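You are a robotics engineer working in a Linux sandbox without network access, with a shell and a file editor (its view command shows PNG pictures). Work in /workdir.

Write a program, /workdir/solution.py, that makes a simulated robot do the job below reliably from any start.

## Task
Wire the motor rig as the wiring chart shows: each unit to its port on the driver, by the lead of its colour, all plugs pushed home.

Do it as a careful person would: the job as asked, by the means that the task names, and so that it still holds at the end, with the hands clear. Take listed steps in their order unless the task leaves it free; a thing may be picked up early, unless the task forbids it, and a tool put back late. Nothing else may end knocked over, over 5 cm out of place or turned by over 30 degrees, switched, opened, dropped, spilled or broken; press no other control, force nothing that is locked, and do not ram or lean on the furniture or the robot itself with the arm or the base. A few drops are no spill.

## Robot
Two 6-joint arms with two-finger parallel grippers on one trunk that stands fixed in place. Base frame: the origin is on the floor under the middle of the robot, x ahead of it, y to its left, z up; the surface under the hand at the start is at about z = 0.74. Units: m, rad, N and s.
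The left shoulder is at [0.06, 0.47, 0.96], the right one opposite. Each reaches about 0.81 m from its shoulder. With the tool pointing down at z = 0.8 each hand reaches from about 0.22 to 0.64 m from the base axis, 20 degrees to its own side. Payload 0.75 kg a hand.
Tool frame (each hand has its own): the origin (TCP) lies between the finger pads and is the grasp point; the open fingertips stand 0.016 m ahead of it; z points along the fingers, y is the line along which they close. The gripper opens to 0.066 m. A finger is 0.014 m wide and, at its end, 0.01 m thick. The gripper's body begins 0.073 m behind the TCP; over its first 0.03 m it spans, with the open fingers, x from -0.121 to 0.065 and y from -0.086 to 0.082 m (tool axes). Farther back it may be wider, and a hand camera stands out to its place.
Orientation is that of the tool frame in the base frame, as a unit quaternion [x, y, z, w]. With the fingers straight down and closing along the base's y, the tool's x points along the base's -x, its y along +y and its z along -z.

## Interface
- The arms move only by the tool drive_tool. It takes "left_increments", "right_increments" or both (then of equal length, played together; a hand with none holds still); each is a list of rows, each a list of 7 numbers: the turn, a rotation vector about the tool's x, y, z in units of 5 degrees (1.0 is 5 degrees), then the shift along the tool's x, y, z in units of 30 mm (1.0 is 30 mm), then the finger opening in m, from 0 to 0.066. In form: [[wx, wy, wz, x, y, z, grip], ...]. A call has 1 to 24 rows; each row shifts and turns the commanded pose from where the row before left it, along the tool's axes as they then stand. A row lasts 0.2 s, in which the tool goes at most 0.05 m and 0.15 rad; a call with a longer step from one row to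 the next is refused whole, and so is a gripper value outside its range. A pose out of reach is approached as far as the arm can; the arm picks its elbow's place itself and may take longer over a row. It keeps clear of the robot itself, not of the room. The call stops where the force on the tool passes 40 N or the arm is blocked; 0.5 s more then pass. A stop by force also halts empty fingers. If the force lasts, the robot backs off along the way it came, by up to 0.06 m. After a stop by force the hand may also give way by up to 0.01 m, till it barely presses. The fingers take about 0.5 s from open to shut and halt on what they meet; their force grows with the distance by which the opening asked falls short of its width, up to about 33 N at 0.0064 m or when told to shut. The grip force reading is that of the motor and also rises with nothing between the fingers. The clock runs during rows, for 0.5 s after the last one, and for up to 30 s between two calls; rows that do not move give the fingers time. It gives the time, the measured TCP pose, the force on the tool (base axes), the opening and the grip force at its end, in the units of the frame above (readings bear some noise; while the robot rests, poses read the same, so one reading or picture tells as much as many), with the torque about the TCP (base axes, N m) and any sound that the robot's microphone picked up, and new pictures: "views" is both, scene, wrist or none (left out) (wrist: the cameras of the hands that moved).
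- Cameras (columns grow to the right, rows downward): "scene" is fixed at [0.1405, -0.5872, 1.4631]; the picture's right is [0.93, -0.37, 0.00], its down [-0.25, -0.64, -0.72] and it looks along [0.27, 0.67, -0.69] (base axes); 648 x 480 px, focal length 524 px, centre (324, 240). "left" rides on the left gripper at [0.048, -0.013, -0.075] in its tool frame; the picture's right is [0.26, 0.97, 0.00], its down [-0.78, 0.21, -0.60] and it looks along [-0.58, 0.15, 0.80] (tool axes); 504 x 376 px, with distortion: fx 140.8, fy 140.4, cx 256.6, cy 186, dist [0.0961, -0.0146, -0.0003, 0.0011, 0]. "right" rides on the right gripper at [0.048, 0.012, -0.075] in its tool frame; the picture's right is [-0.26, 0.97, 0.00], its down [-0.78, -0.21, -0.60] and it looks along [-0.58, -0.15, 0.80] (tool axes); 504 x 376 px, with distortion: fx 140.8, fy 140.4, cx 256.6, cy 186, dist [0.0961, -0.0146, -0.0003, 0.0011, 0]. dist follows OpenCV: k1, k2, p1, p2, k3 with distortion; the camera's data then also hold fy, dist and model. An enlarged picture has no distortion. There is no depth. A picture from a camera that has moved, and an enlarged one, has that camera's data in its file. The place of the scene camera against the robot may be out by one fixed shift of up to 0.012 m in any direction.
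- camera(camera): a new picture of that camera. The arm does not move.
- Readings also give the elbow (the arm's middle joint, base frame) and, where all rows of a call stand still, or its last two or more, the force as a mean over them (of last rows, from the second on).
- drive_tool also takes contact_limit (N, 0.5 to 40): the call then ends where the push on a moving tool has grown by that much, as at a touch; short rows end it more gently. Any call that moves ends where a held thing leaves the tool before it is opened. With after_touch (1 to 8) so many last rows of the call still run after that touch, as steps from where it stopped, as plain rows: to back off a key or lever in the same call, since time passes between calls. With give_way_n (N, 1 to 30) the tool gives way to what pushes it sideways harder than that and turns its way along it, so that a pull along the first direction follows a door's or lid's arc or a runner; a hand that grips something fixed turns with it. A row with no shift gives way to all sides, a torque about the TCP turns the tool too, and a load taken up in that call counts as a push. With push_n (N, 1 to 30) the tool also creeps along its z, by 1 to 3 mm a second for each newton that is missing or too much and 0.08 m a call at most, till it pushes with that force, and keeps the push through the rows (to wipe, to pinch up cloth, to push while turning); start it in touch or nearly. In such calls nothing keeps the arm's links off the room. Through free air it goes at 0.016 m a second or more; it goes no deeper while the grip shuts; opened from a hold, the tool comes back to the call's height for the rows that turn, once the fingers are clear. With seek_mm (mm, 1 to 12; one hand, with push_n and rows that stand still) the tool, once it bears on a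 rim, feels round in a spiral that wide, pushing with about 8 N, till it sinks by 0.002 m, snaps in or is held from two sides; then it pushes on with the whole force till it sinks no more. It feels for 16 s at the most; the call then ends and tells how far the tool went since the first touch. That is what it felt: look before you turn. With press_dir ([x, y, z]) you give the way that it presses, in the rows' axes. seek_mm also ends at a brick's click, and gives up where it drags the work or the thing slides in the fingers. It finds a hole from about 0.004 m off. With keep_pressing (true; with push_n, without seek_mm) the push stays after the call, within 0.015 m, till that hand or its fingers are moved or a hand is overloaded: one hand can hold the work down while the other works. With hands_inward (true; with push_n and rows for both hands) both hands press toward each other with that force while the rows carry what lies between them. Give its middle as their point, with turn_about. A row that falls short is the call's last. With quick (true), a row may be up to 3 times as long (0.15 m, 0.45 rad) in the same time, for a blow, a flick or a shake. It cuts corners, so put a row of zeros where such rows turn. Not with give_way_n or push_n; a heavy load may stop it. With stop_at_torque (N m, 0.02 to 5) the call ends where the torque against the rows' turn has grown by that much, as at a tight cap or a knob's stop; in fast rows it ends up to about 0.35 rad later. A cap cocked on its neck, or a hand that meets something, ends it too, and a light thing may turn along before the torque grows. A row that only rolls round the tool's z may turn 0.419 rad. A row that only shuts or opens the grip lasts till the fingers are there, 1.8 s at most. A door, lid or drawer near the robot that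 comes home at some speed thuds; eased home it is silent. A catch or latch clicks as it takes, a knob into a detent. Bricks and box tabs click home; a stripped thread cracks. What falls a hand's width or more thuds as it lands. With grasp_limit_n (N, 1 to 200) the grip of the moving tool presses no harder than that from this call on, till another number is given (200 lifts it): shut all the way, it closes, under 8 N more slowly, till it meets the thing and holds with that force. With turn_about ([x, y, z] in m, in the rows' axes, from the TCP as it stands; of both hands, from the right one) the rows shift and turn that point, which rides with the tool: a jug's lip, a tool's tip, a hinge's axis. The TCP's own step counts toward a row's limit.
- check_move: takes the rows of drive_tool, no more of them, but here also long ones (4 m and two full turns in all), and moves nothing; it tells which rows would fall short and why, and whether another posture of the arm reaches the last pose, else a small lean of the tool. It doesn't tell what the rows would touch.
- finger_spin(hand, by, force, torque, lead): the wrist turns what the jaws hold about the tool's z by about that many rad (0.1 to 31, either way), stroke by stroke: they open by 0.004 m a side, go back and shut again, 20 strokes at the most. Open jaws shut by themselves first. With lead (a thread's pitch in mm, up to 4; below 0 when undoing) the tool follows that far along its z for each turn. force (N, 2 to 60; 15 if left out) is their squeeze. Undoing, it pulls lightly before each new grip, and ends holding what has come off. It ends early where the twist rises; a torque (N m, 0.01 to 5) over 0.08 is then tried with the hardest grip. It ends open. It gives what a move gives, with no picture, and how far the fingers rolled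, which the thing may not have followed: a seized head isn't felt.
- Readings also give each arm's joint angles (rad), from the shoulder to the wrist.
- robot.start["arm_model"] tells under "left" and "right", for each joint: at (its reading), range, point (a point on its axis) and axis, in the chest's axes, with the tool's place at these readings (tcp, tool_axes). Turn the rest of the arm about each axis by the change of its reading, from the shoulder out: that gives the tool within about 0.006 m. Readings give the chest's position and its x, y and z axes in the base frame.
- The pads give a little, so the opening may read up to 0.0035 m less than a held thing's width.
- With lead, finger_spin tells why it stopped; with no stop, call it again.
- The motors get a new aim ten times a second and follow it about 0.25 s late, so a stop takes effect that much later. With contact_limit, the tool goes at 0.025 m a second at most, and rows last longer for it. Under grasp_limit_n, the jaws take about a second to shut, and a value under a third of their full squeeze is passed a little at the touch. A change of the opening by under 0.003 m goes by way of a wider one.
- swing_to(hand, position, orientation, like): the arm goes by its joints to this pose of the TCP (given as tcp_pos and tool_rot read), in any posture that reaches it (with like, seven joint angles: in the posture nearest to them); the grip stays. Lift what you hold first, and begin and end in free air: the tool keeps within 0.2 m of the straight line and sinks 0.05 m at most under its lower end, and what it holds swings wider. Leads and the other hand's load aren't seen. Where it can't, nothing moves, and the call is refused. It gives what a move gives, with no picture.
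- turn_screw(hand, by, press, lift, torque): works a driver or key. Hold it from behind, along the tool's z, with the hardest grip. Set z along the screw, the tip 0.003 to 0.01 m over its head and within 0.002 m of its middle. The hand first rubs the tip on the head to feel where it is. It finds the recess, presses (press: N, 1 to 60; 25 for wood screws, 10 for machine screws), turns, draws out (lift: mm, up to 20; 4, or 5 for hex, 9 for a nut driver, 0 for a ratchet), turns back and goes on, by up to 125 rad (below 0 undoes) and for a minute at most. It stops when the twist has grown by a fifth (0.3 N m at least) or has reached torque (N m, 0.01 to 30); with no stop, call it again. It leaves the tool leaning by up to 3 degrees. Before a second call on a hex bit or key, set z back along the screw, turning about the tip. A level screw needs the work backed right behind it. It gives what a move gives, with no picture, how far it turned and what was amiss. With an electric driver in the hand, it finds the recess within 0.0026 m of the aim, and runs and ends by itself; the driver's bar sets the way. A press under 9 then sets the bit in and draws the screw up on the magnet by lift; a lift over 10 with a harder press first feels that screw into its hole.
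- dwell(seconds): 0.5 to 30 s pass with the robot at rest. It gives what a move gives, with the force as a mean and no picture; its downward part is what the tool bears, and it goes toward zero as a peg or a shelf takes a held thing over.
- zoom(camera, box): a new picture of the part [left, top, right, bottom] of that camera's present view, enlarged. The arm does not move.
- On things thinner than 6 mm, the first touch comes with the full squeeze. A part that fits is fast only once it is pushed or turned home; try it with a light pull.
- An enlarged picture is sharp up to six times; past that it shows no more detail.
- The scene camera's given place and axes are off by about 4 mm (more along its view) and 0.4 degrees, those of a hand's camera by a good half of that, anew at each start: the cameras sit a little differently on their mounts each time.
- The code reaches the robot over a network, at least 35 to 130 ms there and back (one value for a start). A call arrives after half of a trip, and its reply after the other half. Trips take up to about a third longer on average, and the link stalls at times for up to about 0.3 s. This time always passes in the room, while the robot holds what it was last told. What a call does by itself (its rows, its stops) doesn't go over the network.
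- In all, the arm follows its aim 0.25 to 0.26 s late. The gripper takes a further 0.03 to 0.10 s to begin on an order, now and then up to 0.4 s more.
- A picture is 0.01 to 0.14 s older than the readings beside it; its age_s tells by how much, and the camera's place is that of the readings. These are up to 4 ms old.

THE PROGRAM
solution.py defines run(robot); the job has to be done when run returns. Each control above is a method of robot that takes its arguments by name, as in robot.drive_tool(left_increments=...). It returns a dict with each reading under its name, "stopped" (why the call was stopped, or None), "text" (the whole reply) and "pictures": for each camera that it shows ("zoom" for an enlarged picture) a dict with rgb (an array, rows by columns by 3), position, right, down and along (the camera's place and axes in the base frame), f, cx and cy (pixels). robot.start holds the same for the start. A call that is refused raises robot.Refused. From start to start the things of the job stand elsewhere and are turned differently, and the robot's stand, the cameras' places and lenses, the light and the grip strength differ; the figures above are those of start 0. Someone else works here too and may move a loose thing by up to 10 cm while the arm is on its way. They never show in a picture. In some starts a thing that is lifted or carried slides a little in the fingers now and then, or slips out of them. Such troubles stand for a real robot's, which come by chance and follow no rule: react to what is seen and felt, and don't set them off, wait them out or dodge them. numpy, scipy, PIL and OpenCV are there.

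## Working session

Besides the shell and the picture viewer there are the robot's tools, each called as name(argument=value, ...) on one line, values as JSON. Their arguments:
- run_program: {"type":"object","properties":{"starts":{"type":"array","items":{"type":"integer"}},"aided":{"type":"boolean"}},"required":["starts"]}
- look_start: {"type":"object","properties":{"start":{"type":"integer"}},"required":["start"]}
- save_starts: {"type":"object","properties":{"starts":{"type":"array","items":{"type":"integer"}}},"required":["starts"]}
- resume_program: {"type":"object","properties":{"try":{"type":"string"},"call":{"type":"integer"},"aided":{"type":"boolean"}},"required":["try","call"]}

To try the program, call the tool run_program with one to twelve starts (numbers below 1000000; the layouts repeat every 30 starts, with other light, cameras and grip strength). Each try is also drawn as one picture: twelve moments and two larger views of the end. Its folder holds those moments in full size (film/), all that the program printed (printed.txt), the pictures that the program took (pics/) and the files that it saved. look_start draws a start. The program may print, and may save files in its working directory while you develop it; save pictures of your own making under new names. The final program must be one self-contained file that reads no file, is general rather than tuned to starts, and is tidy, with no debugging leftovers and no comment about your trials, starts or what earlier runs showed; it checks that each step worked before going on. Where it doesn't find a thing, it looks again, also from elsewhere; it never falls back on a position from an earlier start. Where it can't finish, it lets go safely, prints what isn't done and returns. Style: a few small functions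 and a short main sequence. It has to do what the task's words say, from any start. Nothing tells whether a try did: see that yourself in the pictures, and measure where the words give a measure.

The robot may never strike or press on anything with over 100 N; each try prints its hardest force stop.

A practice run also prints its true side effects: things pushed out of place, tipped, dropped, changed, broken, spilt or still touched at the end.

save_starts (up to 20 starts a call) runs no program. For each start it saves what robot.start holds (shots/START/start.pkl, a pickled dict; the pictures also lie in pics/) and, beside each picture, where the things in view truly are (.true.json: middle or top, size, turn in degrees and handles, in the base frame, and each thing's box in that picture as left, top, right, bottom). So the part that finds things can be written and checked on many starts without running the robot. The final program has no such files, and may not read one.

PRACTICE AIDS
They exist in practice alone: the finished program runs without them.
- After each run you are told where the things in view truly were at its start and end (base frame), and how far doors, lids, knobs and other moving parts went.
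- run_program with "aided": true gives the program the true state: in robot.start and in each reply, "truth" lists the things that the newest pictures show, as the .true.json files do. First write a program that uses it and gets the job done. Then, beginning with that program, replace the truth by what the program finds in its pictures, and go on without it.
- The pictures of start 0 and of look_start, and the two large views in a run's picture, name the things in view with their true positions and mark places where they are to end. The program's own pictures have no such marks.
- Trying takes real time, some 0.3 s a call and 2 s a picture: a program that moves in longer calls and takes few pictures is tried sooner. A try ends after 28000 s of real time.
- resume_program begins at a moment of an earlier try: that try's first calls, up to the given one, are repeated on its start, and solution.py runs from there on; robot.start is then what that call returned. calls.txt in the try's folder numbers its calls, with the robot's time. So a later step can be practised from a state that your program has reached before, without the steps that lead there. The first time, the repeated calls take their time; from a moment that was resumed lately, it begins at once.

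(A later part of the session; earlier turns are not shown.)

```bash
cd /workdir; python3 sm.py 023 | grep -E '!|###' | cut -c1-220 | head -90
```

```text
##### 023_start71 ['call 1184 real 3284 cpu 852 MB 210']  0.5258 -0.075 wired 12
263 6.3 l blue (-78,280,38) s0.96 c7.9 t25 -> ELBOW !the blue plug is not seen in the fingers
437 14.4 l blue (-78,280,38) s0.69 c10.5 t31 -> ELBOW | 13.2 l blue (-81,280,42) s0.41 c11.8 t8 -> pull(-175,151,-134)(-169,51,-111) ! the force on the tool changed by as much as  !the left arm was stopped
669 11.1 r white (-248,-250,99) s0.76 c4.6 t25 -> 4 !something is under the fingers
681 11.9 r white (-230,-252,69) s0.71 c4.4 t25 -> 4 !something is under the fingers
693 15.1 r white (-249,-248,99) s0.58 c4.4 t31 -> 4 !something is under the fingers
722 11.6 r white (-191,-269,146) s0.71 c5.5 t25 -> 4 !something is under the fingers
732 12.0 r white (-200,-285,172) s0.77 c4.5 t25 -> relay(-196,-285,172) !something is under the fingers
743 15.9 r white (-205,-285,175) s0.61 c4.8 t31 -> 4 !something is under the fingers
776 14.6 r white (-225,-269,138) s0.59 c5.1 t25 -> 4 | 13.2 r white (-237,-274,163) s0.75 c5.0 t25 -> relay(-233,-275,163) !something is under the fingers
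792 15.8 r white (-224,-261,138) s0.81 c5.8 t25 -> 4 !something is under the fingers
804 16.1 r white (-238,-274,164) s0.75 c4.0 t12 -> relay(-236,-275,164) !something is under the fingers
835 20.0 r white (-199,-295,178) s0.63 c4.3 t8 -> pull(-253,-278,-12)(-251,-217,-57) | 19.2 r white (-200,-288,179) s0.76 c4.6 t25 -> relay(-196,-288,179) !something is under the fingers
849 20.2 r white (-192,-273,150) s0.82 c5.3 t19 -> 4 ! the force on the tool passed its limit at 45 !the right arm was stopped
860 22.3 r white (-200,-289,180) s0.75 c4.1 t31 -> 4 !something is under the fingers
870 24.6 r white (-202,-290,-179) s0.76 c3.7 t12 -> relay(-200,-290,-179) !something is under the fingers
900 18.7 r white (-143,-267,-94) s0.61 c5.7 H9 t8 -> pull(-138,-204,-106)(-251,-205,-30) ! the force on the tool changed by as much as  !the right arm was stopped
1061SSSSSSSS !S6:-15.3/0.99/1SSSS
##### 023_start74 ['call 698 real 2079 cpu 248 MB 200']  0.525  -0.028 wired 12
174 -1.0 l yellow (-104,-54,-28) s0.75 c0.0 t31 -> BASE L L !SBASE:-15.8/0.99/1S
##### 023_start75 ['call 809 real 2459 cpu 394 MB 201']  0.4711 -0.027 wired 12
546 5.5 l yellow (-128,-16,6) s0.95 c3.0 t8 -> pull(-169,-24,-133)(-209,-25,-173) ! the force on the tool changed by as much as  !the left arm was stopped
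741SSSSSSSSSSS !SLAMP:-14.4/0.11/0.85S
##### 023_start76 ['call 816 real 2265 cpu 314 MB 198']  0.5098 -0.139 wired 12
423 14.7 r yellow (-129,-135,-95) s0.41 c9.7 H25 t8 -> pull(-180,-151,84)(-251,-191,24) !the yellow plug is not to be had where it was seen
696SSSSSS !S4:-14.8/0.53/0.9SSSSSS
##### 023_start77 ['call 680 real 1945 cpu 262 MB 201']  0.522  -0.025 wired 12
483 6.7 l red (-202,82,21) s0.58 c7.6 t8 -> pull(-254,63,21)(-251,2,58) ! the force on the tool changed by as much as  !the left arm was stopped
##### 023_start78 ['call 561 real 1482 cpu 161 MB 201']  0.5147 -0.039 wired 12
##### 023_start81 ['call 587 real 1841 cpu 194 MB 200']  0.47    0.016 wired 12
##### 023_start83 ['call 664 real 1816 cpu 209 MB 199']  5.129e-01 -1. wired 12
85 2.7 l blue (-58,295,28) s0.59 c0.2 t31 -> 2 L !S2:-14.9/0.99/1
543SSSS !S2:-15.1/0.99/1SSSSSSSS
##### 023_start84 ['call 587 real 1649 cpu 185 MB 196']  0.5212 -0.037 wired 12
##### 023_start87 ['call 509 real 1393 cpu 146 MB 201'] 0.5224 0.0237  wired 12
##### 023_start88 ['call 598 real 1636 cpu 198 MB 197']  0.5213 -0.081 wired 12
##### 023_start89 ['call 575 real 1735 cpu 205 MB 199']  0.5213 -0.027 wired 12
```

```bash
cd /workdir && python3 sm.py 023_start71 all 2>/dev/null | cut -c1-200 | head -70; cat sm.py | head -30; cat tv.py | head -30
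```

```text
##### 023_start71 ['call 1184 real 3284 cpu 852 MB 210']  0.5258 -0.075 wired 12
32 1.5 l white<r (-86,106,-33) s0.98 c0.0 t25 -> relay(-89,109,-33) lay [-190.0, 60.0, 7.0] yaw -0.8
52 -0.9 l red (-59,212,-17) s0.96 c0.5 t25 -> BATTERY LS
88 -0.9 l red (-69,169,-29) s0.86 c0.2 t25 -> 1 LS
124 2.2 l white<y (-128,78,-30) s0.97 c0.0 t25 -> relay(-132,80,-30) lay [-190.0, 20.0, 7.0] yaw 0.3
152 -1.0 r yellow (-75,-61,17) s0.90 c0.0 t25 -> 3 LS
188 1.5 r yellow (-61,-104,-28) s0.93 c0.0 t25 -> relay(-64,-102,-28) lay [-190.0, 140.0, 7.0] yaw 0.1
218 1.1 l blue (-107,322,36) s0.83 c1.1 t25 -> ELBOW | 2.9 l blue (-108,322,36) s0.96 c0.9 t31 -> 2 LS
263 6.3 l blue (-78,280,38) s0.96 c7.9 t25 -> ELBOW !the blue plug is not seen in the fingers
281 -0.4 r orange (-150,-199,21) s0.96 c1.2 t16 -> 5 LS
316 -1.3 r orange (-129,-253,-61) s0.96 c0.7 t25 -> WRIST LS
350 -0.6 r green (-70,-218,5) s0.94 c0.6 t25 -> LAMP LS
386 4.2 r green (-71,-174,39) s0.72 c5.4 t8 -> pull(-106,-202,39)(-171,-202,16) o0.0029
401 -1.7 r green (-125,-183,59) s0.98 c0.3 t25 -> 6 LS
437 14.4 l blue (-78,280,38) s0.69 c10.5 t31 -> ELBOW | 13.2 l blue (-81,280,42) s0.41 c11.8 t8 -> pull(-175,151,-134)(-169,51,-111) ! the force on the tool changed by as much as  !the left arm was st
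459 0.7 l yellow (-178,86,-39) s0.96 c2.7 t25 -> BASE LS
495 4.3 l blue (-173,215,118) s0.96 c3.9 t25 -> ELBOW LS
531 4.5 r white (-191,33,25) s0.62 c2.7 t8 -> pull(-232,18,-6)(-251,-23,43) o0.0039
549 9.4 r white (-215,-4,32) s0.85 c3.5 t8 -> pull(-252,-27,-148)(-249,-86,-113) | 6.6 r white (-231,16,61) s0.74 c3.8 t19 -> GRIP | 6.4 r white (-213,-2,31) s0.80 c3.9 t8 -> pull(-251,-26,33)(-251,-8
577 7.4 r white (-231,-52,61) s0.73 c4.3 t8 -> pull(-252,-92,66)(-250,-132,76) o0.0036
595 8.2 r white (-234,-92,70) s0.72 c4.8 t8 -> pull(-246,-135,77)(-250,-175,79) o0.003
613 9.0 r white (-237,-134,72) s0.72 c4.7 t8 -> pull(-248,-178,79)(-250,-218,81) o0.0034
631 9.6 r white (-236,-175,74) s0.73 c5.3 t8 -> pull(-246,-219,81)(-250,-259,80) o0.0034
650 12.8 r white (-253,-213,98) s0.72 c4.3 t25 -> 4 | 10.9 r white (-233,-211,71) s0.74 c5.2 t8 -> pull(-246,-255,78)(-250,-295,78) o0.0034
669 11.1 r white (-248,-250,99) s0.76 c4.6 t25 -> 4 !something is under the fingers
681 11.9 r white (-230,-252,69) s0.71 c4.4 t25 -> 4 !something is under the fingers
693 15.1 r white (-249,-248,99) s0.58 c4.4 t31 -> 4 !something is under the fingers
705 15.5 r white (-236,-257,72) s0.69 c4.2 t8 -> pull(-246,-301,82)(-149,-300,154) o0.0032
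722 11.6 r white (-191,-269,146) s0.71 c5.5 t25 -> 4 !something is under the fingers
732 12.0 r white (-200,-285,172) s0.77 c4.5 t25 -> relay(-196,-285,172) !something is under the fingers
743 15.9 r white (-205,-285,175) s0.61 c4.8 t31 -> 4 !something is under the fingers
753 19.9 r white (-205,-293,174) s0.67 c4.1 t12 -> relay(-202,-294,174) | 14.4 r white (-204,-294,174) s0.70 c0.6 t8 -> pull(-217,-292,-0)(-251,-271,-25) o0.0114
776 14.6 r white (-225,-269,138) s0.59 c5.1 t25 -> 4 | 13.2 r white (-237,-274,163) s0.75 c5.0 t25 -> relay(-233,-275,163) !something is under the fingers
792 15.8 r white (-224,-261,138) s0.81 c5.8 t25 -> 4 !something is under the fingers
804 16.1 r white (-238,-274,164) s0.75 c4.0 t12 -> relay(-236,-275,164) !something is under the fingers
817 17.1 r white (-225,-269,139) s0.60 c6.2 t8 -> pull(-171,-304,146)(-129,-303,161) o0.0063
835 20.0 r white (-199,-295,178) s0.63 c4.3 t8 -> pull(-253,-278,-12)(-251,-217,-57) | 19.2 r white (-200,-288,179) s0.76 c4.6 t25 -> relay(-196,-288,179) !something is under the fingers
849 20.2 r white (-192,-273,150) s0.82 c5.3 t19 -> 4 ! the force on the tool passed its limit at 45 !the right arm was stopped
860 22.3 r white (-200,-289,180) s0.75 c4.1 t31 -> 4 !something is under the fingers
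870 24.6 r white (-202,-290,-179) s0.76 c3.7 t12 -> relay(-200,-290,-179) !something is under the fingers
881 27.1 r white (-201,-297,180) s0.68 c4.6 t8 -> pull(-149,-295,159)(-129,-213,-131) o0.0029
900 18.7 r white (-143,-267,-94) s0.61 c5.7 H9 t8 -> pull(-138,-204,-106)(-251,-205,-30) ! the force on the tool changed by as much as  !the right arm was stopped
916 15.0 r white (-150,-262,-89) s0.59 c6.4 H8 t8 -> pull(-174,-172,-68)(-251,-112,-56) o0.0001
933 18.1 r white (-151,-262,-84) s0.65 c6.3 t25 -> GRIP | 15.5 r white (-154,-258,-83) s0.61 c9.5 H6 t8 -> pull(-189,-162,-62)(-251,-102,-58) o0
954 18.6 r white (-138,-251,-71) s0.49 c12.8 H8 t8 -> pull(-170,-154,-85)(-251,-94,-54) o0.0033
972 8.6 r white (-181,-194,-57) s0.88 c4.7 t25 -> 4 LS
1009 8.9 r white (-149,-211,-60) s0.87 c6.3 t8 -> pull(-174,-173,-49)(-231,-153,-35) o0.0031
1027 -2.0 r white (-218,-189,-104) s0.92 c0.0 t25 -> GRIP LS
1061SSSSSSSS !S6:-15.3/0.99/1SSSS
1130SSSSSSSSSSSS
import sys,glob,re
for d in sorted(glob.glob(f'/workdir/runs/{sys.argv[1]}*'),key=lambda d:int(d.split('start')[-1])):
    try: L=open(d+'/log.txt').read().split('\n')
    except OSError: print(d,'no log');continue
    rigs=[l for l in L if l.startswith('rig') and '[' in l]
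    print('#####',d.split('/')[-1],[l[7:] for l in L if l.startswith('== end')],rigs[0][10:24] if rigs else '','wired',len([l for l in L if l.startswith('== call')][-1].split('wired')[1].split()) if any(l.startswith('== call') for l in L) else 0)
    line='';n='';plan=''
    def flush():
        if line and (len(sys.argv)>2 or re.search('!|pull|relay|none',line)): print(line)
    for l in L:
        if l.startswith('== call'): flush();line=l.split()[2];plan=''
        if l.startswith('PLAN'): line+=l[4:];plan=l
        elif l.startswith('RE'):
            same=l.split()[-1][:5]==plan.split()[-1][:5] and l.split()[2:3]==plan.split()[2:3]
            line=(line[:line.rindex(plan[plan.index(' '):])] if same else line+' |')+l[2:];plan=l
        elif l.startswith('  lined'):
            e=eval(re.search(r'\[.*?\]',l)[0]);line+=' L'+('%s,%s'%tuple(e[1:]) if max(map(abs,e[1:]))>1.5 else '')
        elif l.startswith('  seated'):
            x=float(re.search(r'\[(.*?),',l)[1]);w=l.split();bad=x<-14.7 or float(w[-2])+0.5*float(w[-1])<0.9
            line+=f" !S{w[2]}:{x}/{w[-2]}/{w[-1]}" if bad else 'S'
        elif l.startswith('SETBACK'): line+=' !'+l[8:]
        elif l.startswith('STOPPED'): line+=' !'+l[8:].split('):')[-1][:45]
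        elif l.startswith('SHORT'): line+=' !'+l[:90]
        elif l.startswith('  pulled'): line+=' o'+l.split()[1]
        elif 'heard: pop' in l or 'thud' in l: line+=' !'+l.split()[-1]
        elif l.startswith('  lay aside'): line+=' lay'+l[11:50].split(' pitch')[0]
        elif l.startswith('Traceback'): line+=' !CRASH'
    flush()
import sys,pickle,cv2,numpy as np,glob,os
sys.path.insert(0,'/workdir')
import main
def rd(r): return r if '/' in r else sorted(glob.glob(f'/workdir/runs/{r}*'))[-1]
def load(run,want=None):
    run=rd(run);V={}
    D=pickle.load(open(run+'/views.pkl','rb'))
    F=sorted(glob.glob(run+'/pics/*_zoom.png'),key=lambda f:int(os.path.basename(f).split('_')[0]))[-len(D):]
    for d,f in zip(D,F):
        if want is not None and not want(d): continue
        class H:
            wood=d['wood'];opening=d.get('opening',0.066 if d['n']<30 else 0.0105 if d['tag']=='in_hand' else 0.021)
            eye=lambda q:d['T'];tool=lambda q:d['toolT']
        v=main.View(dict(rgb=cv2.imread(f)[...,::-1].copy(),f=d['f'],cx=d['centre'][0]+.5,cy=d['centre'][1]+.5),H,d['q'])
        v.__dict__.update(d);V[d['n']]=v
    return V
def sheet(ims,cols=3,name='a',scale=1):
    ims=[cv2.resize(i,(int(504*scale),int(376*scale)),interpolation=cv2.INTER_AREA) for i in ims]
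    ims+=[np.zeros_like(ims[0])]*(-len(ims)%cols)
    cv2.imwrite(f'/workdir/v/{name}.png',np.vstack([np.hstack(ims[i:i+cols]) for i in range(0,len(ims),cols)])[...,::-1])
def show(v,marks=True):
    im=np.uint8(255*(v.rgb/255)**0.8)
    for T in v.marks if marks else []:
        for prof in(main.BODY,main.RELIEF): cv2.polylines(im,[np.int32(main.outline(v,T,prof,10)[2]*16)],True,(0,255,0),1,cv2.LINE_AA,4)
    im=np.ascontiguousarray(im[::-1,::-1])
    cv2.putText(im,f'{v.n} {v.hand} {v.tag} {v.time}',(3,18),0,0.6,(0,255,255),2);return im
if __name__=='__main__':
    V=load(sys.argv[1],lambda d:eval(sys.argv[2],{},d))
    sheet([show(v) for v in V.values()][:36],int(sys.argv[3]) if len(sys.argv)>3 else 3,scale=float(sys.argv[4]) if len(sys.argv)>4 else 1)
```

View /workdir/runs/023_start71/film.png

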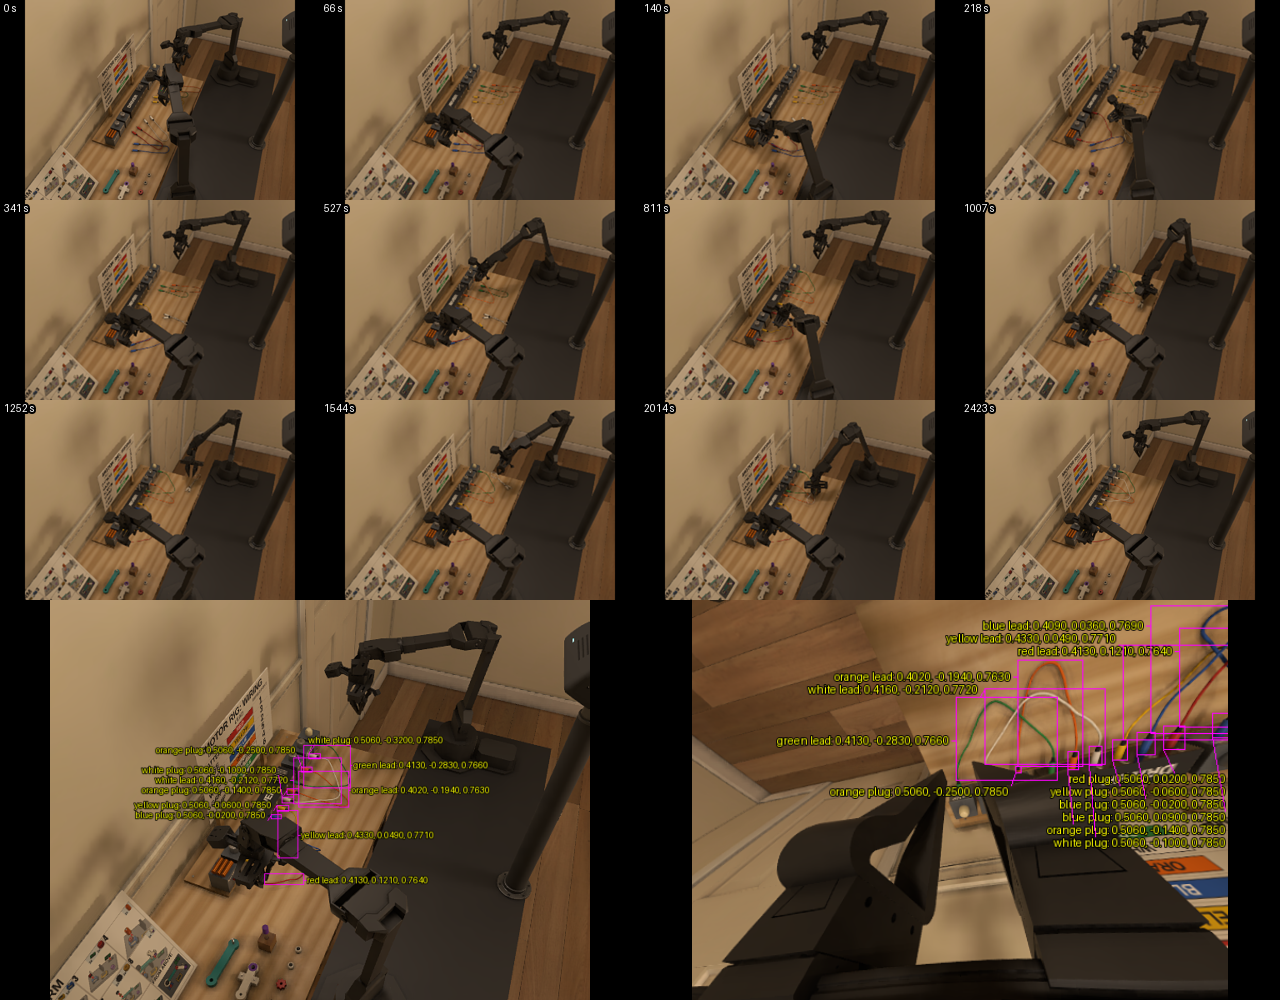

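```bash
cd /workdir && python3 tv.py 023_start71 "(118<n<152 and tag!='look_at_face') or (520<n<720 and tag=='approach')" 4 0.75 && grep -n "^== call" runs/023_start71/log.txt | sed -n 1,3p; cat devlog.py | head -90
```

```text
86:== call 32 t 72.1 real 184 cpu 30 wired 
125:== call 52 t 111.5 real 256 cpu 43 wired 
189:== call 88 t 156.5 real 349 cpu 51 wired BATTERY
import cv2, resource, numpy as np, pickle, traceback, os, time, copy, sys
LOG=[]
cv2.setNumThreads(1)
def _f(x):
    if isinstance(x,(np.floating,float)): return '%.4g'%x
    return str(x)
def log(*a): LOG.append(' '.join(_f(x) for x in a))
def mm(v): return np.round(1000*np.asarray(v,float),1).tolist()
def dg(v): return np.round(np.degrees(np.asarray(v,float)),1).tolist()
def desc(T): return '%s yaw %s pitch %s'%(mm(T[:3,3]),dg(np.arctan2(T[1,0],T[0,0])),dg(np.arcsin(T[2,0])))
class Proxy:
    def __init__(s,robot): s._r=robot; s.start=robot.start; s.n=0; s.Refused=robot.Refused
    def __getattr__(s,k):
        f=getattr(s._r,k)
        def g(**kw):
            r=f(**kw); s.n+=1; s.last=r
            for l in r.get('text','').split('\n'):
                if 'heard' in l: log('    TEXT',l)
            return r
        return g
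def restore(g,d,n,robot=None):
    st=pickle.load(open(d+'/points.pkl','rb'))[n]
    job=g['Job']([],st['job']['wanted']);job.__dict__.update(st['job']);job.bench=g['Bench']()
    if 'maps' in st:
        job.bench.own={c:np.float32((cv2.imdecode(m,0) if m.ndim==1 else m)/255) for c,m in st['maps'].items()};job.bench.loose={c:[g['Plug'](*p) for p in v] for c,v in st['loose'].items()}
        job.bench.foreign={c:g['others'](job.bench.own,c) for c in job.bench.own}
    for h in st['hands']:
        H=g['Hand'].__new__(g['Hand']);H.heard_pop=False;H.__dict__.update(h);H.robot=robot;H.lens=dict(H.lens,rgb=np.zeros((376,504,1),np.uint8));job.hands.append(H)
    return job
class Dev:
    def __init__(s): s.views=[];s.moves=[];s.points={};s.spots=[];s.cords=[]
    def begin(s,robot):
        s.__init__();LOG.clear();s.robot=Proxy(robot);s.t0=time.time();s.c0=time.process_time();return s.robot
    def resume(s,robot):
        if robot.start['time_s']>1 and os.path.exists('/workdir/resume.txt'):
            d,n=open('/workdir/resume.txt').read().split()
            robot.n=int(n)
            return restore(s.globals,d,int(n),robot)
    def checkpoint(s,job):
        log('== call',s.robot.n,'t',max(h.time for h in job.hands),'real',round(time.time()-s.t0),'cpu',round(time.process_time()-s.c0),'wired',' '.join(job.wired))
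        open('log.txt','w').write('\n'.join(LOG)+'\n')
        hs=[{k:v for k,v in h.__dict__.items() if k!='robot'} for h in job.hands]
        for h in hs: h['lens']={k:v for k,v in h['lens'].items() if k!='rgb'}
        J={k:v for k,v in job.__dict__.items() if k not in('hands','bench')}
        s.points[s.robot.n]=copy.deepcopy(dict(job=J,hands=hs,maps={c:cv2.imencode('.png',np.uint8(255*m))[1] for c,m in job.bench.own.items()},loose={c:[tuple(p) for p in v] for c,v in job.bench.loose.items()}))
    def view(s,hand,v):
        v.marks=[];v.n=s.robot.n;v.hand=hand.name;v.tag=sys._getframe(2).f_code.co_name;v.toolT=hand.tool(v.q);v.time=hand.time;v.opening=hand.opening;v.held=hand.held;s.flush();s.views.append(v)
        log('    look',v.n,v.tag,round(v.f))
    def flush(s):
        if s.views and not isinstance(s.views[-1],dict): s.views[-1]={k:x for k,x in s.views[-1].__dict__.items() if k not in('rgb','colours','fingers')}
        s.spots=[];s.cords=[]
    def choose(s,job,c):
        log('  known',' '.join('%s(%.0f,%.0f,%.0f|%.2f)'%(c[0],1e3*p.pose[0,3],1e3*p.pose[1,3],np.degrees(np.arctan2(p.pose[1,0],p.pose[0,0])),p.sure) for c in job.bench.loose for p in job.bench.loose[c]))
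        log('  turns',' '.join('%s%.1f'%(k[0],v) for v,k in sorted(job.turn_costs())));s.first=True
        if not c: log('PLAN none')
    def plan(s,job,w,target):
        first,s.first=s.first,False
        if not w: return log('PLAN none' if first else 'RE none')
        hk=max(s.globals['hooking'](job.loops(),w.plug.pose,n) for n in ([w.socket] if w.socket else job.open_sockets(w.plug.colour)))
        f=lambda T,k=0:'(%.0f,%.0f,%.0f)'%(1e3*T[0,3],1e3*T[1,3],np.degrees(np.arctan2(-T[0,1],T[1,1])))
        log('PLAN' if first else 'RE','%.1f'%w.cost,w.hand.name[0],w.plug.colour+('' if target==w.plug.colour else '<'+target[0]),f(w.plug.pose),'s%.2f'%w.plug.sure,'c%.1f'%job.bench.crowding(w.plug.pose,w.plug.colour)+(' H%.0f'%hk if hk>1.5 else ''),'t%.0f'%np.degrees(np.arccos(min(1,-w.grasp[2,2]))),'->',w.socket or ('relay'+f(w.grasp) if w.end is None else 'pull'+f(w.grasp)+f(w.end)))
    def mark(s,v,T): v.marks.append(T)
    def move(s,h,start,q,speed,touching,push,rest,n):
        s.moves.append(dict(hand=h.name,start=start,goal=q,q=h.q,lead=h.lead(),speed=speed,touching=touching,push=push,rest=rest,n=n,tau=-h.chain(h.q)[1].T@np.r_[h.force,h.moment],fr=h.friction.copy(),tag=sys._getframe(2).f_code.co_name))
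    def wrap(s,main):
        s.globals=main.__globals__
        def run(robot):
            try: main(robot)
            except Exception:
                log(traceback.format_exc());print(traceback.format_exc()[-600:])
            finally:
                log('== end call',s.robot.n,'real',round(time.time()-s.t0),'cpu',round(time.process_time()-s.c0),'MB',resource.getrusage(resource.RUSAGE_SELF).ru_maxrss//1000)
                open('log.txt','w').write('\n'.join(LOG)+'\n')
                s.flush();pickle.dump(s.views,open('views.pkl','wb'))
                pickle.dump(s.moves,open('moves.pkl','wb'));pickle.dump(s.points,open('points.pkl','wb'))
                print('real',round(time.time()-s.t0),'setbacks',sum(l.startswith('SETBACK') for l in LOG))
        return run
DEV=Dev()
```

View /workdir/v/a.png

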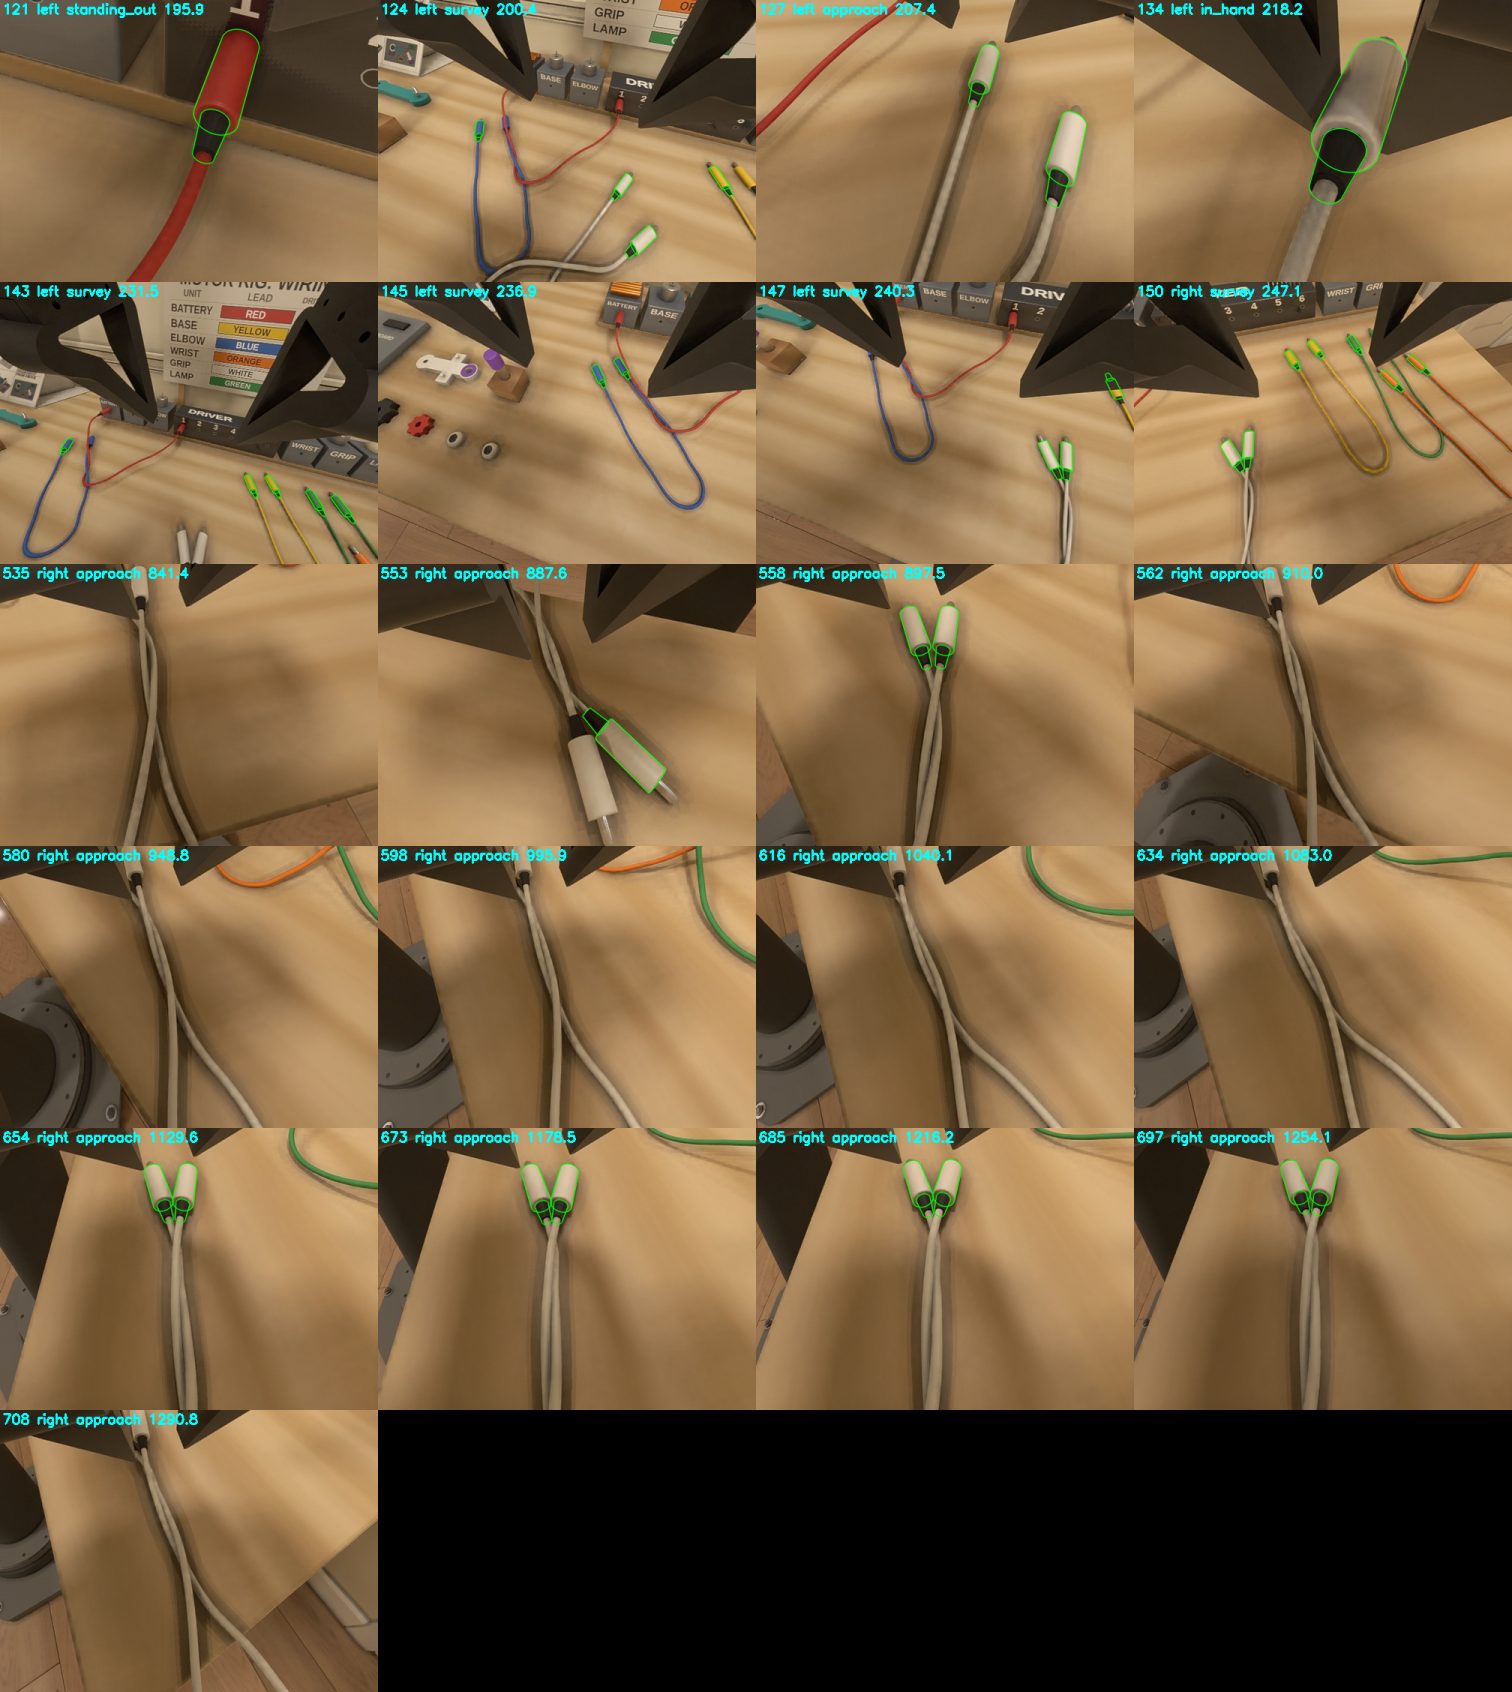

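```bash
cd /workdir && for s in 75 76 77 74 83; do python3 sm.py 023_start$s all | cut -c1-170; done
```

```text
##### 023_start75 ['call 809 real 2459 cpu 394 MB 201']  0.4711 -0.027 wired 12
32 -1.5 r green (-97,-160,-6) s0.98 c0.1 t19 -> LAMP LS
66 -1.7 r green (-64,-106,38) s0.98 c0.0 t19 -> 6 LS
99 2.6 r yellow<w (-112,-82,78) s0.95 c0.0 t25 -> relay(-113,-86,78) lay [-130.0, 0.0, 7.0] yaw -25.6
119 -1.3 l red (-93,193,19) s0.98 c0.3 t25 -> BATTERY LS
154 -0.4 l red (-78,153,-44) s0.97 c1.3 t19 -> 1 LS
189 -0.2 r white (-123,72,-3) s0.96 c0.0 t25 -> GRIP LS
224 7.0 r white (-129,18,62) s0.89 c3.0 t25 -> 4 LS
262 4.5 l blue (-191,241,-22) s0.93 c2.3 t12 -> relay(-193,242,-22) lay [-190.0, 160.0, 7.0] yaw -0.5
290 1.2 l blue (-165,280,14) s0.86 c1.3 t25 -> ELBOW L LS
332 -0.8 l blue (-183,131,-85) s0.94 c1.2 t25 -> 2 LS
368 6.1 r orange (-204,-270,4) s0.90 c3.6 t25 -> relay(-200,-270,-176) lay [-160.0, -280.0, 7.0] yaw -24.5
390 3.2 r orange (-167,-274,7) s0.96 c1.4 t16 -> 5 L LS
431 2.9 r orange (-171,-182,-104) s0.96 c4.6 t25 -> WRIST LS
467 8.9 r yellow (-133,-6,48) s0.71 c7.2 t8 -> pull(-146,-66,-65)(-209,-87,-133) o0.003
487 2.2 r yellow (-132,-10,53) s0.98 c0.0 t25 -> relay(-135,-14,53) lay [-130.0, -20.0, 7.0] yaw 0.8
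505 5.0 l yellow (-127,-15,18) s0.96 c0.0 t25 -> relay(-131,-17,18) lay [-130.0, -20.0, 7.0] yaw -2.2
526 8.0 l yellow (-130,-19,10) s0.98 c0.1 t25 -> relay(-134,-19,10) lay [-130.0, -20.0, 7.0] yaw -0.4
546 5.5 l yellow (-128,-16,6) s0.95 c3.0 t8 -> pull(-169,-24,-133)(-209,-25,-173) ! the force on the tool changed by as much as  !the left arm was stopped
571 1.3 r yellow (-163,-16,23) s0.81 c0.1 t19 -> 3 LS
605 13.3 r yellow (-131,-43,158) s0.74 c5.9 H18 t8 -> pull(-143,-33,-48)(-171,7,-51) o0.0002
622 13.8 r yellow (-127,-45,162) s0.73 c6.3 H17 t8 -> pull(-131,-40,168)(-169,-60,-161) o0.011
640 13.1 l yellow (-144,-59,177) s0.91 c3.7 H15 t8 -> pull(-157,-53,-24)(-191,-33,-29) | 17.8 r yellow (-144,-60,176) s0.89 c5.0 H16 t8 -> pull(-79,-25,51)(-189,55,112) |
666 18.0 r yellow (-142,-52,152) s0.97 c5.4 H21 t8 -> pull(-153,-48,-0)(-191,33,-60) o0.0117
683 4.1 r yellow (-157,-15,133) s0.92 c0.1 t25 -> relay(-154,-18,133) lay [-130.0, 40.0, 11.6] yaw 0.5
703 -1.3 l yellow (-131,35,41) s0.93 c0.1 t25 -> BASE LS
741SSSSSSSSSSS !SLAMP:-14.4/0.11/0.85S
##### 023_start76 ['call 816 real 2265 cpu 314 MB 198']  0.5098 -0.139 wired 12
32 3.9 r yellow<o (-128,-52,-8) s0.86 c3.4 t8 -> pull(-173,-45,-8)(-211,-45,-4) o0.003
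49 -0.5 r orange (-57,-299,26) s0.93 c0.0 t25 -> 5 L-2.5,-1.1 LS
91 -2.0 r orange (-71,-235,-66) s0.98 c0.0 t25 -> WRIST LS
127 0.0 r green (-55,-20,-8) s0.97 c0.0 t19 -> LAMP LS
161 -2.0 r white (-105,42,25) s0.96 c0.0 t25 -> GRIP LS
194 -2.0 r white (-149,-7,72) s0.94 c0.0 t25 -> 4 LS
228 1.4 l red (-85,162,-28) s0.97 c1.0 t25 -> BATTERY LS
265 1.8 l red (-62,203,-44) s0.98 c0.6 t25 -> 1 L LS
307 4.3 l blue (-118,295,8) s0.54 c5.8 t8 -> pull(-173,287,14)(-211,267,16) o0.0035
324 0.6 l blue (-157,280,18) s0.66 c0.1 t31 -> ELBOW LS
359 2.3 l blue (-127,306,57) s0.91 c0.8 t25 -> relay(-130,303,57) lay [-190.0, 60.0, 7.0] yaw 0.1
388 -0.2 r blue (-192,68,75) s0.97 c1.8 t25 -> 2 LS
423 14.7 r yellow (-129,-135,-95) s0.41 c9.7 H25 t8 -> pull(-180,-151,84)(-251,-191,24) !the yellow plug is not to be had where it was seen
437 6.1 r green (-54,-117,84) s0.81 c0.0 t0 -> relay(-54,-117,114) lay [-190.0, -200.0, 7.0] yaw -24.4
456 -1.6 r green (-183,-205,-73) s0.98 c0.4 t25 -> 6 LS
491 10.3 r yellow (-123,-78,-109) s0.35 c10.9 H14 t8 -> pull(-198,-65,72)(-251,-44,-15) o0.0003
526 12.7 r yellow (-124,-81,-2) s0.36 c13.7 H17 t8 -> pull(-212,-105,108)(-249,-5,149) o0.0033
544 6.5 r yellow (-108,-47,13) s0.54 c5.1 H4 t8 -> pull(-182,-60,-1)(-231,-61,6) o0.0033
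561 7.0 r yellow (-149,-57,17) s0.77 c5.1 t8 -> pull(-212,-72,-0)(-251,-52,-3) o0.0031
578 5.2 r yellow (-171,-78,-20) s0.90 c1.7 t25 -> relay(-175,-77,-20) | -1.4 r yellow (-169,-78,-21) s0.98 c0.6 t25 -> 3 LS
614 5.6 r yellow (-132,-120,-68) s0.64 c12.1 H24 t8 -> pull(-150,-50,-97)(-251,-11,-43) o0.0031
641 1.5 r yellow (-195,-47,-53) s0.95 c0.0 t25 -> relay(-197,-44,-53) lay [-190.0, 160.0, 7.0] yaw 0.7
660 0.5 l yellow (-178,148,-6) s0.77 c2.5 t25 -> BASE LS
696SSSSSS !S4:-14.8/0.53/0.9SSSSSS
763SSSSSSSSSSSS
##### 023_start77 ['call 680 real 1945 cpu 262 MB 201']  0.522  -0.025 wired 12
32 -1.7 r orange (-104,-281,11) s0.96 c0.0 t19 -> 5 LS
67 -1.3 r orange (-93,-314,-67) s0.98 c0.7 t25 -> WRIST L LS
108 4.1 r green (-77,-179,-12) s0.90 c3.2 t25 -> 6 | -0.9 r green (-85,-223,-12) s0.96 c0.3 t25 -> LAMP LS
149 4.1 r green (-71,-181,36) s0.70 c5.0 t8 -> pull(-108,-208,38)(-171,-188,4) o0.0029
166 -1.7 r green (-122,-182,53) s0.93 c0.0 t19 -> 6 LS
201 6.1 r yellow<w (-127,-50,-25) s0.83 c3.1 t8 -> pull(-168,-31,-25)(-211,-52,1) | 1.6 r yellow<w (-128,-49,-25) s0.85 c0.1 t25 -> relay(-131,-48,-25) lay [-190.0, -40.0
224 3.5 l white (-52,88,-4) s0.96 c0.0 t25 -> relay(-56,88,-4) | 2.7 l white (-53,88,-4) s0.98 c0.0 t25 -> 4 LS
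261 1.5 l white (-48,132,34) s0.95 c0.0 t25 -> relay(-51,129,34) lay [-100.0, 20.0, 7.0] yaw -0.2
281 -1.7 r white (-97,24,-9) s0.84 c0.0 t25 -> GRIP LS
315 7.1 l red<b (-190,147,18) s0.87 c6.3 t8 -> pull(-243,130,21)(-251,29,63) o0.003
335 -1.0 l blue (-48,198,20) s0.78 c0.1 t31 -> 2 LS
371 -1.9 l blue (-63,236,45) s0.93 c0.1 t25 -> ELBOW L LS
412 -0.6 l yellow (-120,-8,-17) s0.86 c0.0 t25 -> BASE LS
448 -0.0 l yellow (-153,-36,-84) s0.91 c0.0 t25 -> 3 LS
483 6.7 l red (-202,82,21) s0.58 c7.6 t8 -> pull(-254,63,21)(-251,2,58) ! the force on the tool changed by as much as  !the left arm was stopped
501 6.0 r red (-214,43,54) s0.80 c8.0 t8 -> pull(-243,8,52)(-251,-32,64) o0.0065
519 6.8 r red (-220,-4,55) s0.80 c6.7 t8 -> pull(-248,-40,56)(-250,-100,73) o0.0029
536 3.2 r red (-238,-3,71) s0.96 c1.7 t25 -> relay(-240,-7,71) lay [-190.0, -20.0, 7.0] yaw -0.2
555 -1.3 l red (-190,-20,2) s0.97 c0.3 t25 -> BATTERY LS
591 0.9 l red (-179,78,-89) s0.95 c2.6 t25 -> 1 LS
627SSSSSSSSSSSS
##### 023_start74 ['call 698 real 2079 cpu 248 MB 200']  0.525  -0.028 wired 12
32 1.5 l white<r (-82,76,-19) s0.98 c0.0 t25 -> relay(-86,77,-19) lay [-190.0, 60.0, 7.0] yaw 0.9
53 4.4 l blue<r (-72,298,19) s0.64 c0.9 t25 -> relay(-76,297,19) | 4.6 l blue<r (-71,298,17) s0.95 c0.9 t8 -> pull(-115,285,17)(-211,265,13) o0.0032
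71 -1.6 l red (-59,177,3) s0.98 c0.1 t25 -> BATTERY LS
105 -1.8 l red (-37,129,-28) s0.96 c0.2 t25 -> 1 LS
140 6.6 l white<y (-131,57,-61) s0.95 c0.0 t8 -> pull(-157,106,-61)(-251,44,6) | 3.0 r white<y (-126,52,-60) s0.68 c0.0 t25 -> relay(-124,48,120) lay [-160.0, 20.0, 7.0] 
174 -1.0 l yellow (-104,-54,-28) s0.75 c0.0 t31 -> BASE L L !SBASE:-15.8/0.99/1S
232 0.9 r yellow (-133,-44,-83) s0.95 c0.3 t25 -> 3 LS
271 -1.3 r orange (-87,-258,32) s0.98 c0.4 t19 -> 5 LS
304 -1.7 r orange (-56,-281,-53) s0.98 c0.3 t25 -> WRIST LS
338 -1.0 r green (-155,-183,10) s0.95 c0.6 t25 -> LAMP LS
374 4.5 r green (-159,-143,67) s0.82 c8.3 t8 -> pull(-175,-195,74)(-251,-195,29) o0.0034
391 -1.1 r green (-215,-162,73) s0.97 c0.6 t19 -> 6 LS
427 2.6 r white (-171,34,-70) s0.89 c0.0 t16 -> GRIP | 3.8 r white (-170,35,-70) s0.96 c0.0 t0 -> relay(-170,35,-70) lay [-190.0, 40.0, 10.3] yaw 0.6
457 1.2 r white (-129,36,-31) s0.87 c0.0 t31 -> GRIP LS
497 12.5 r white (-129,97,147) s0.84 c5.1 H5 t8 -> pull(-94,-1,84)(-170,-81,77) o0.003
513 -1.9 r white (-132,18,98) s0.80 c0.0 t25 -> 4 LS
549 0.9 l blue (-145,297,23) s0.87 c0.2 t31 -> 2 L1.0,-1.6 LS
590 4.1 l blue (-76,238,44) s0.84 c3.2 t25 -> ELBOW | 9.6 l blue (-75,240,45) s0.93 c12.1 t8 -> pull(-178,129,-128)(-169,9,-112) o0
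612 6.3 l blue (-150,172,89) s0.98 c7.7 t25 -> ELBOW LS
647SSSSSSSSSSSS
##### 023_start83 ['call 664 real 1816 cpu 209 MB 199']  5.129e-01 -1. wired 12
32 2.4 l red<b (-172,153,-16) s0.97 c0.9 t25 -> relay(-176,154,-16) lay [-190.0, 200.0, 7.0] yaw 0.4
52 -0.5 l blue (-80,256,-22) s0.56 c0.6 t25 -> ELBOW LS
85 2.7 l blue (-58,295,28) s0.59 c0.2 t31 -> 2 L !S2:-14.9/0.99/1
122 -1.2 l red (-183,196,4) s0.98 c0.6 t25 -> BATTERY LS
156 3.9 r red (-187,111,-17) s0.86 c5.0 t25 -> 1 LS
190 3.6 r white<y (-63,16,27) s0.90 c0.1 t25 -> relay(-67,14,27) | 0.7 r yellow (-94,-106,1) s0.96 c0.0 t25 -> 3 L LS
234 5.1 r yellow (-111,-83,-67) s0.88 c1.6 t8 -> pull(-125,-40,-77)(-231,20,-40) o0.0034
251 1.0 l yellow (-193,-22,-74) s0.93 c1.9 t25 -> BASE LS
288 -0.1 r green (-160,-152,20) s0.96 c0.2 t19 -> LAMP LS
323 4.5 r green (-171,-108,73) s0.83 c5.9 t8 -> pull(-184,-151,77)(-251,-171,38) o0.0027
340 -1.2 r green (-228,-141,80) s0.85 c0.5 t19 -> 6 LS
374 -0.6 r white (-45,-25,24) s0.56 c0.0 t25 -> GRIP LS
407 -0.7 r white (-65,6,63) s0.89 c0.0 t25 -> 4 LS
441 5.1 r orange (-164,-274,23) s0.74 c5.6 t8 -> pull(-202,-294,-157)(-249,-254,167) o0.0034
462 0.2 r orange (-208,-267,-48) s0.61 c0.4 t25 -> WRIST LS
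506 -1.4 r orange (-222,-125,164) s0.97 c0.6 t25 -> 5 LS
543SSSS !S2:-15.1/0.99/1SSSSSSSS
610SSSSSSSSSSSS
```

```bash
cd /workdir && python3 tv.py 023_start77 "(305<n<336 or 478<n<560) and tag in ('approach','survey')" 4 0.75
```

```text
(no output)
```

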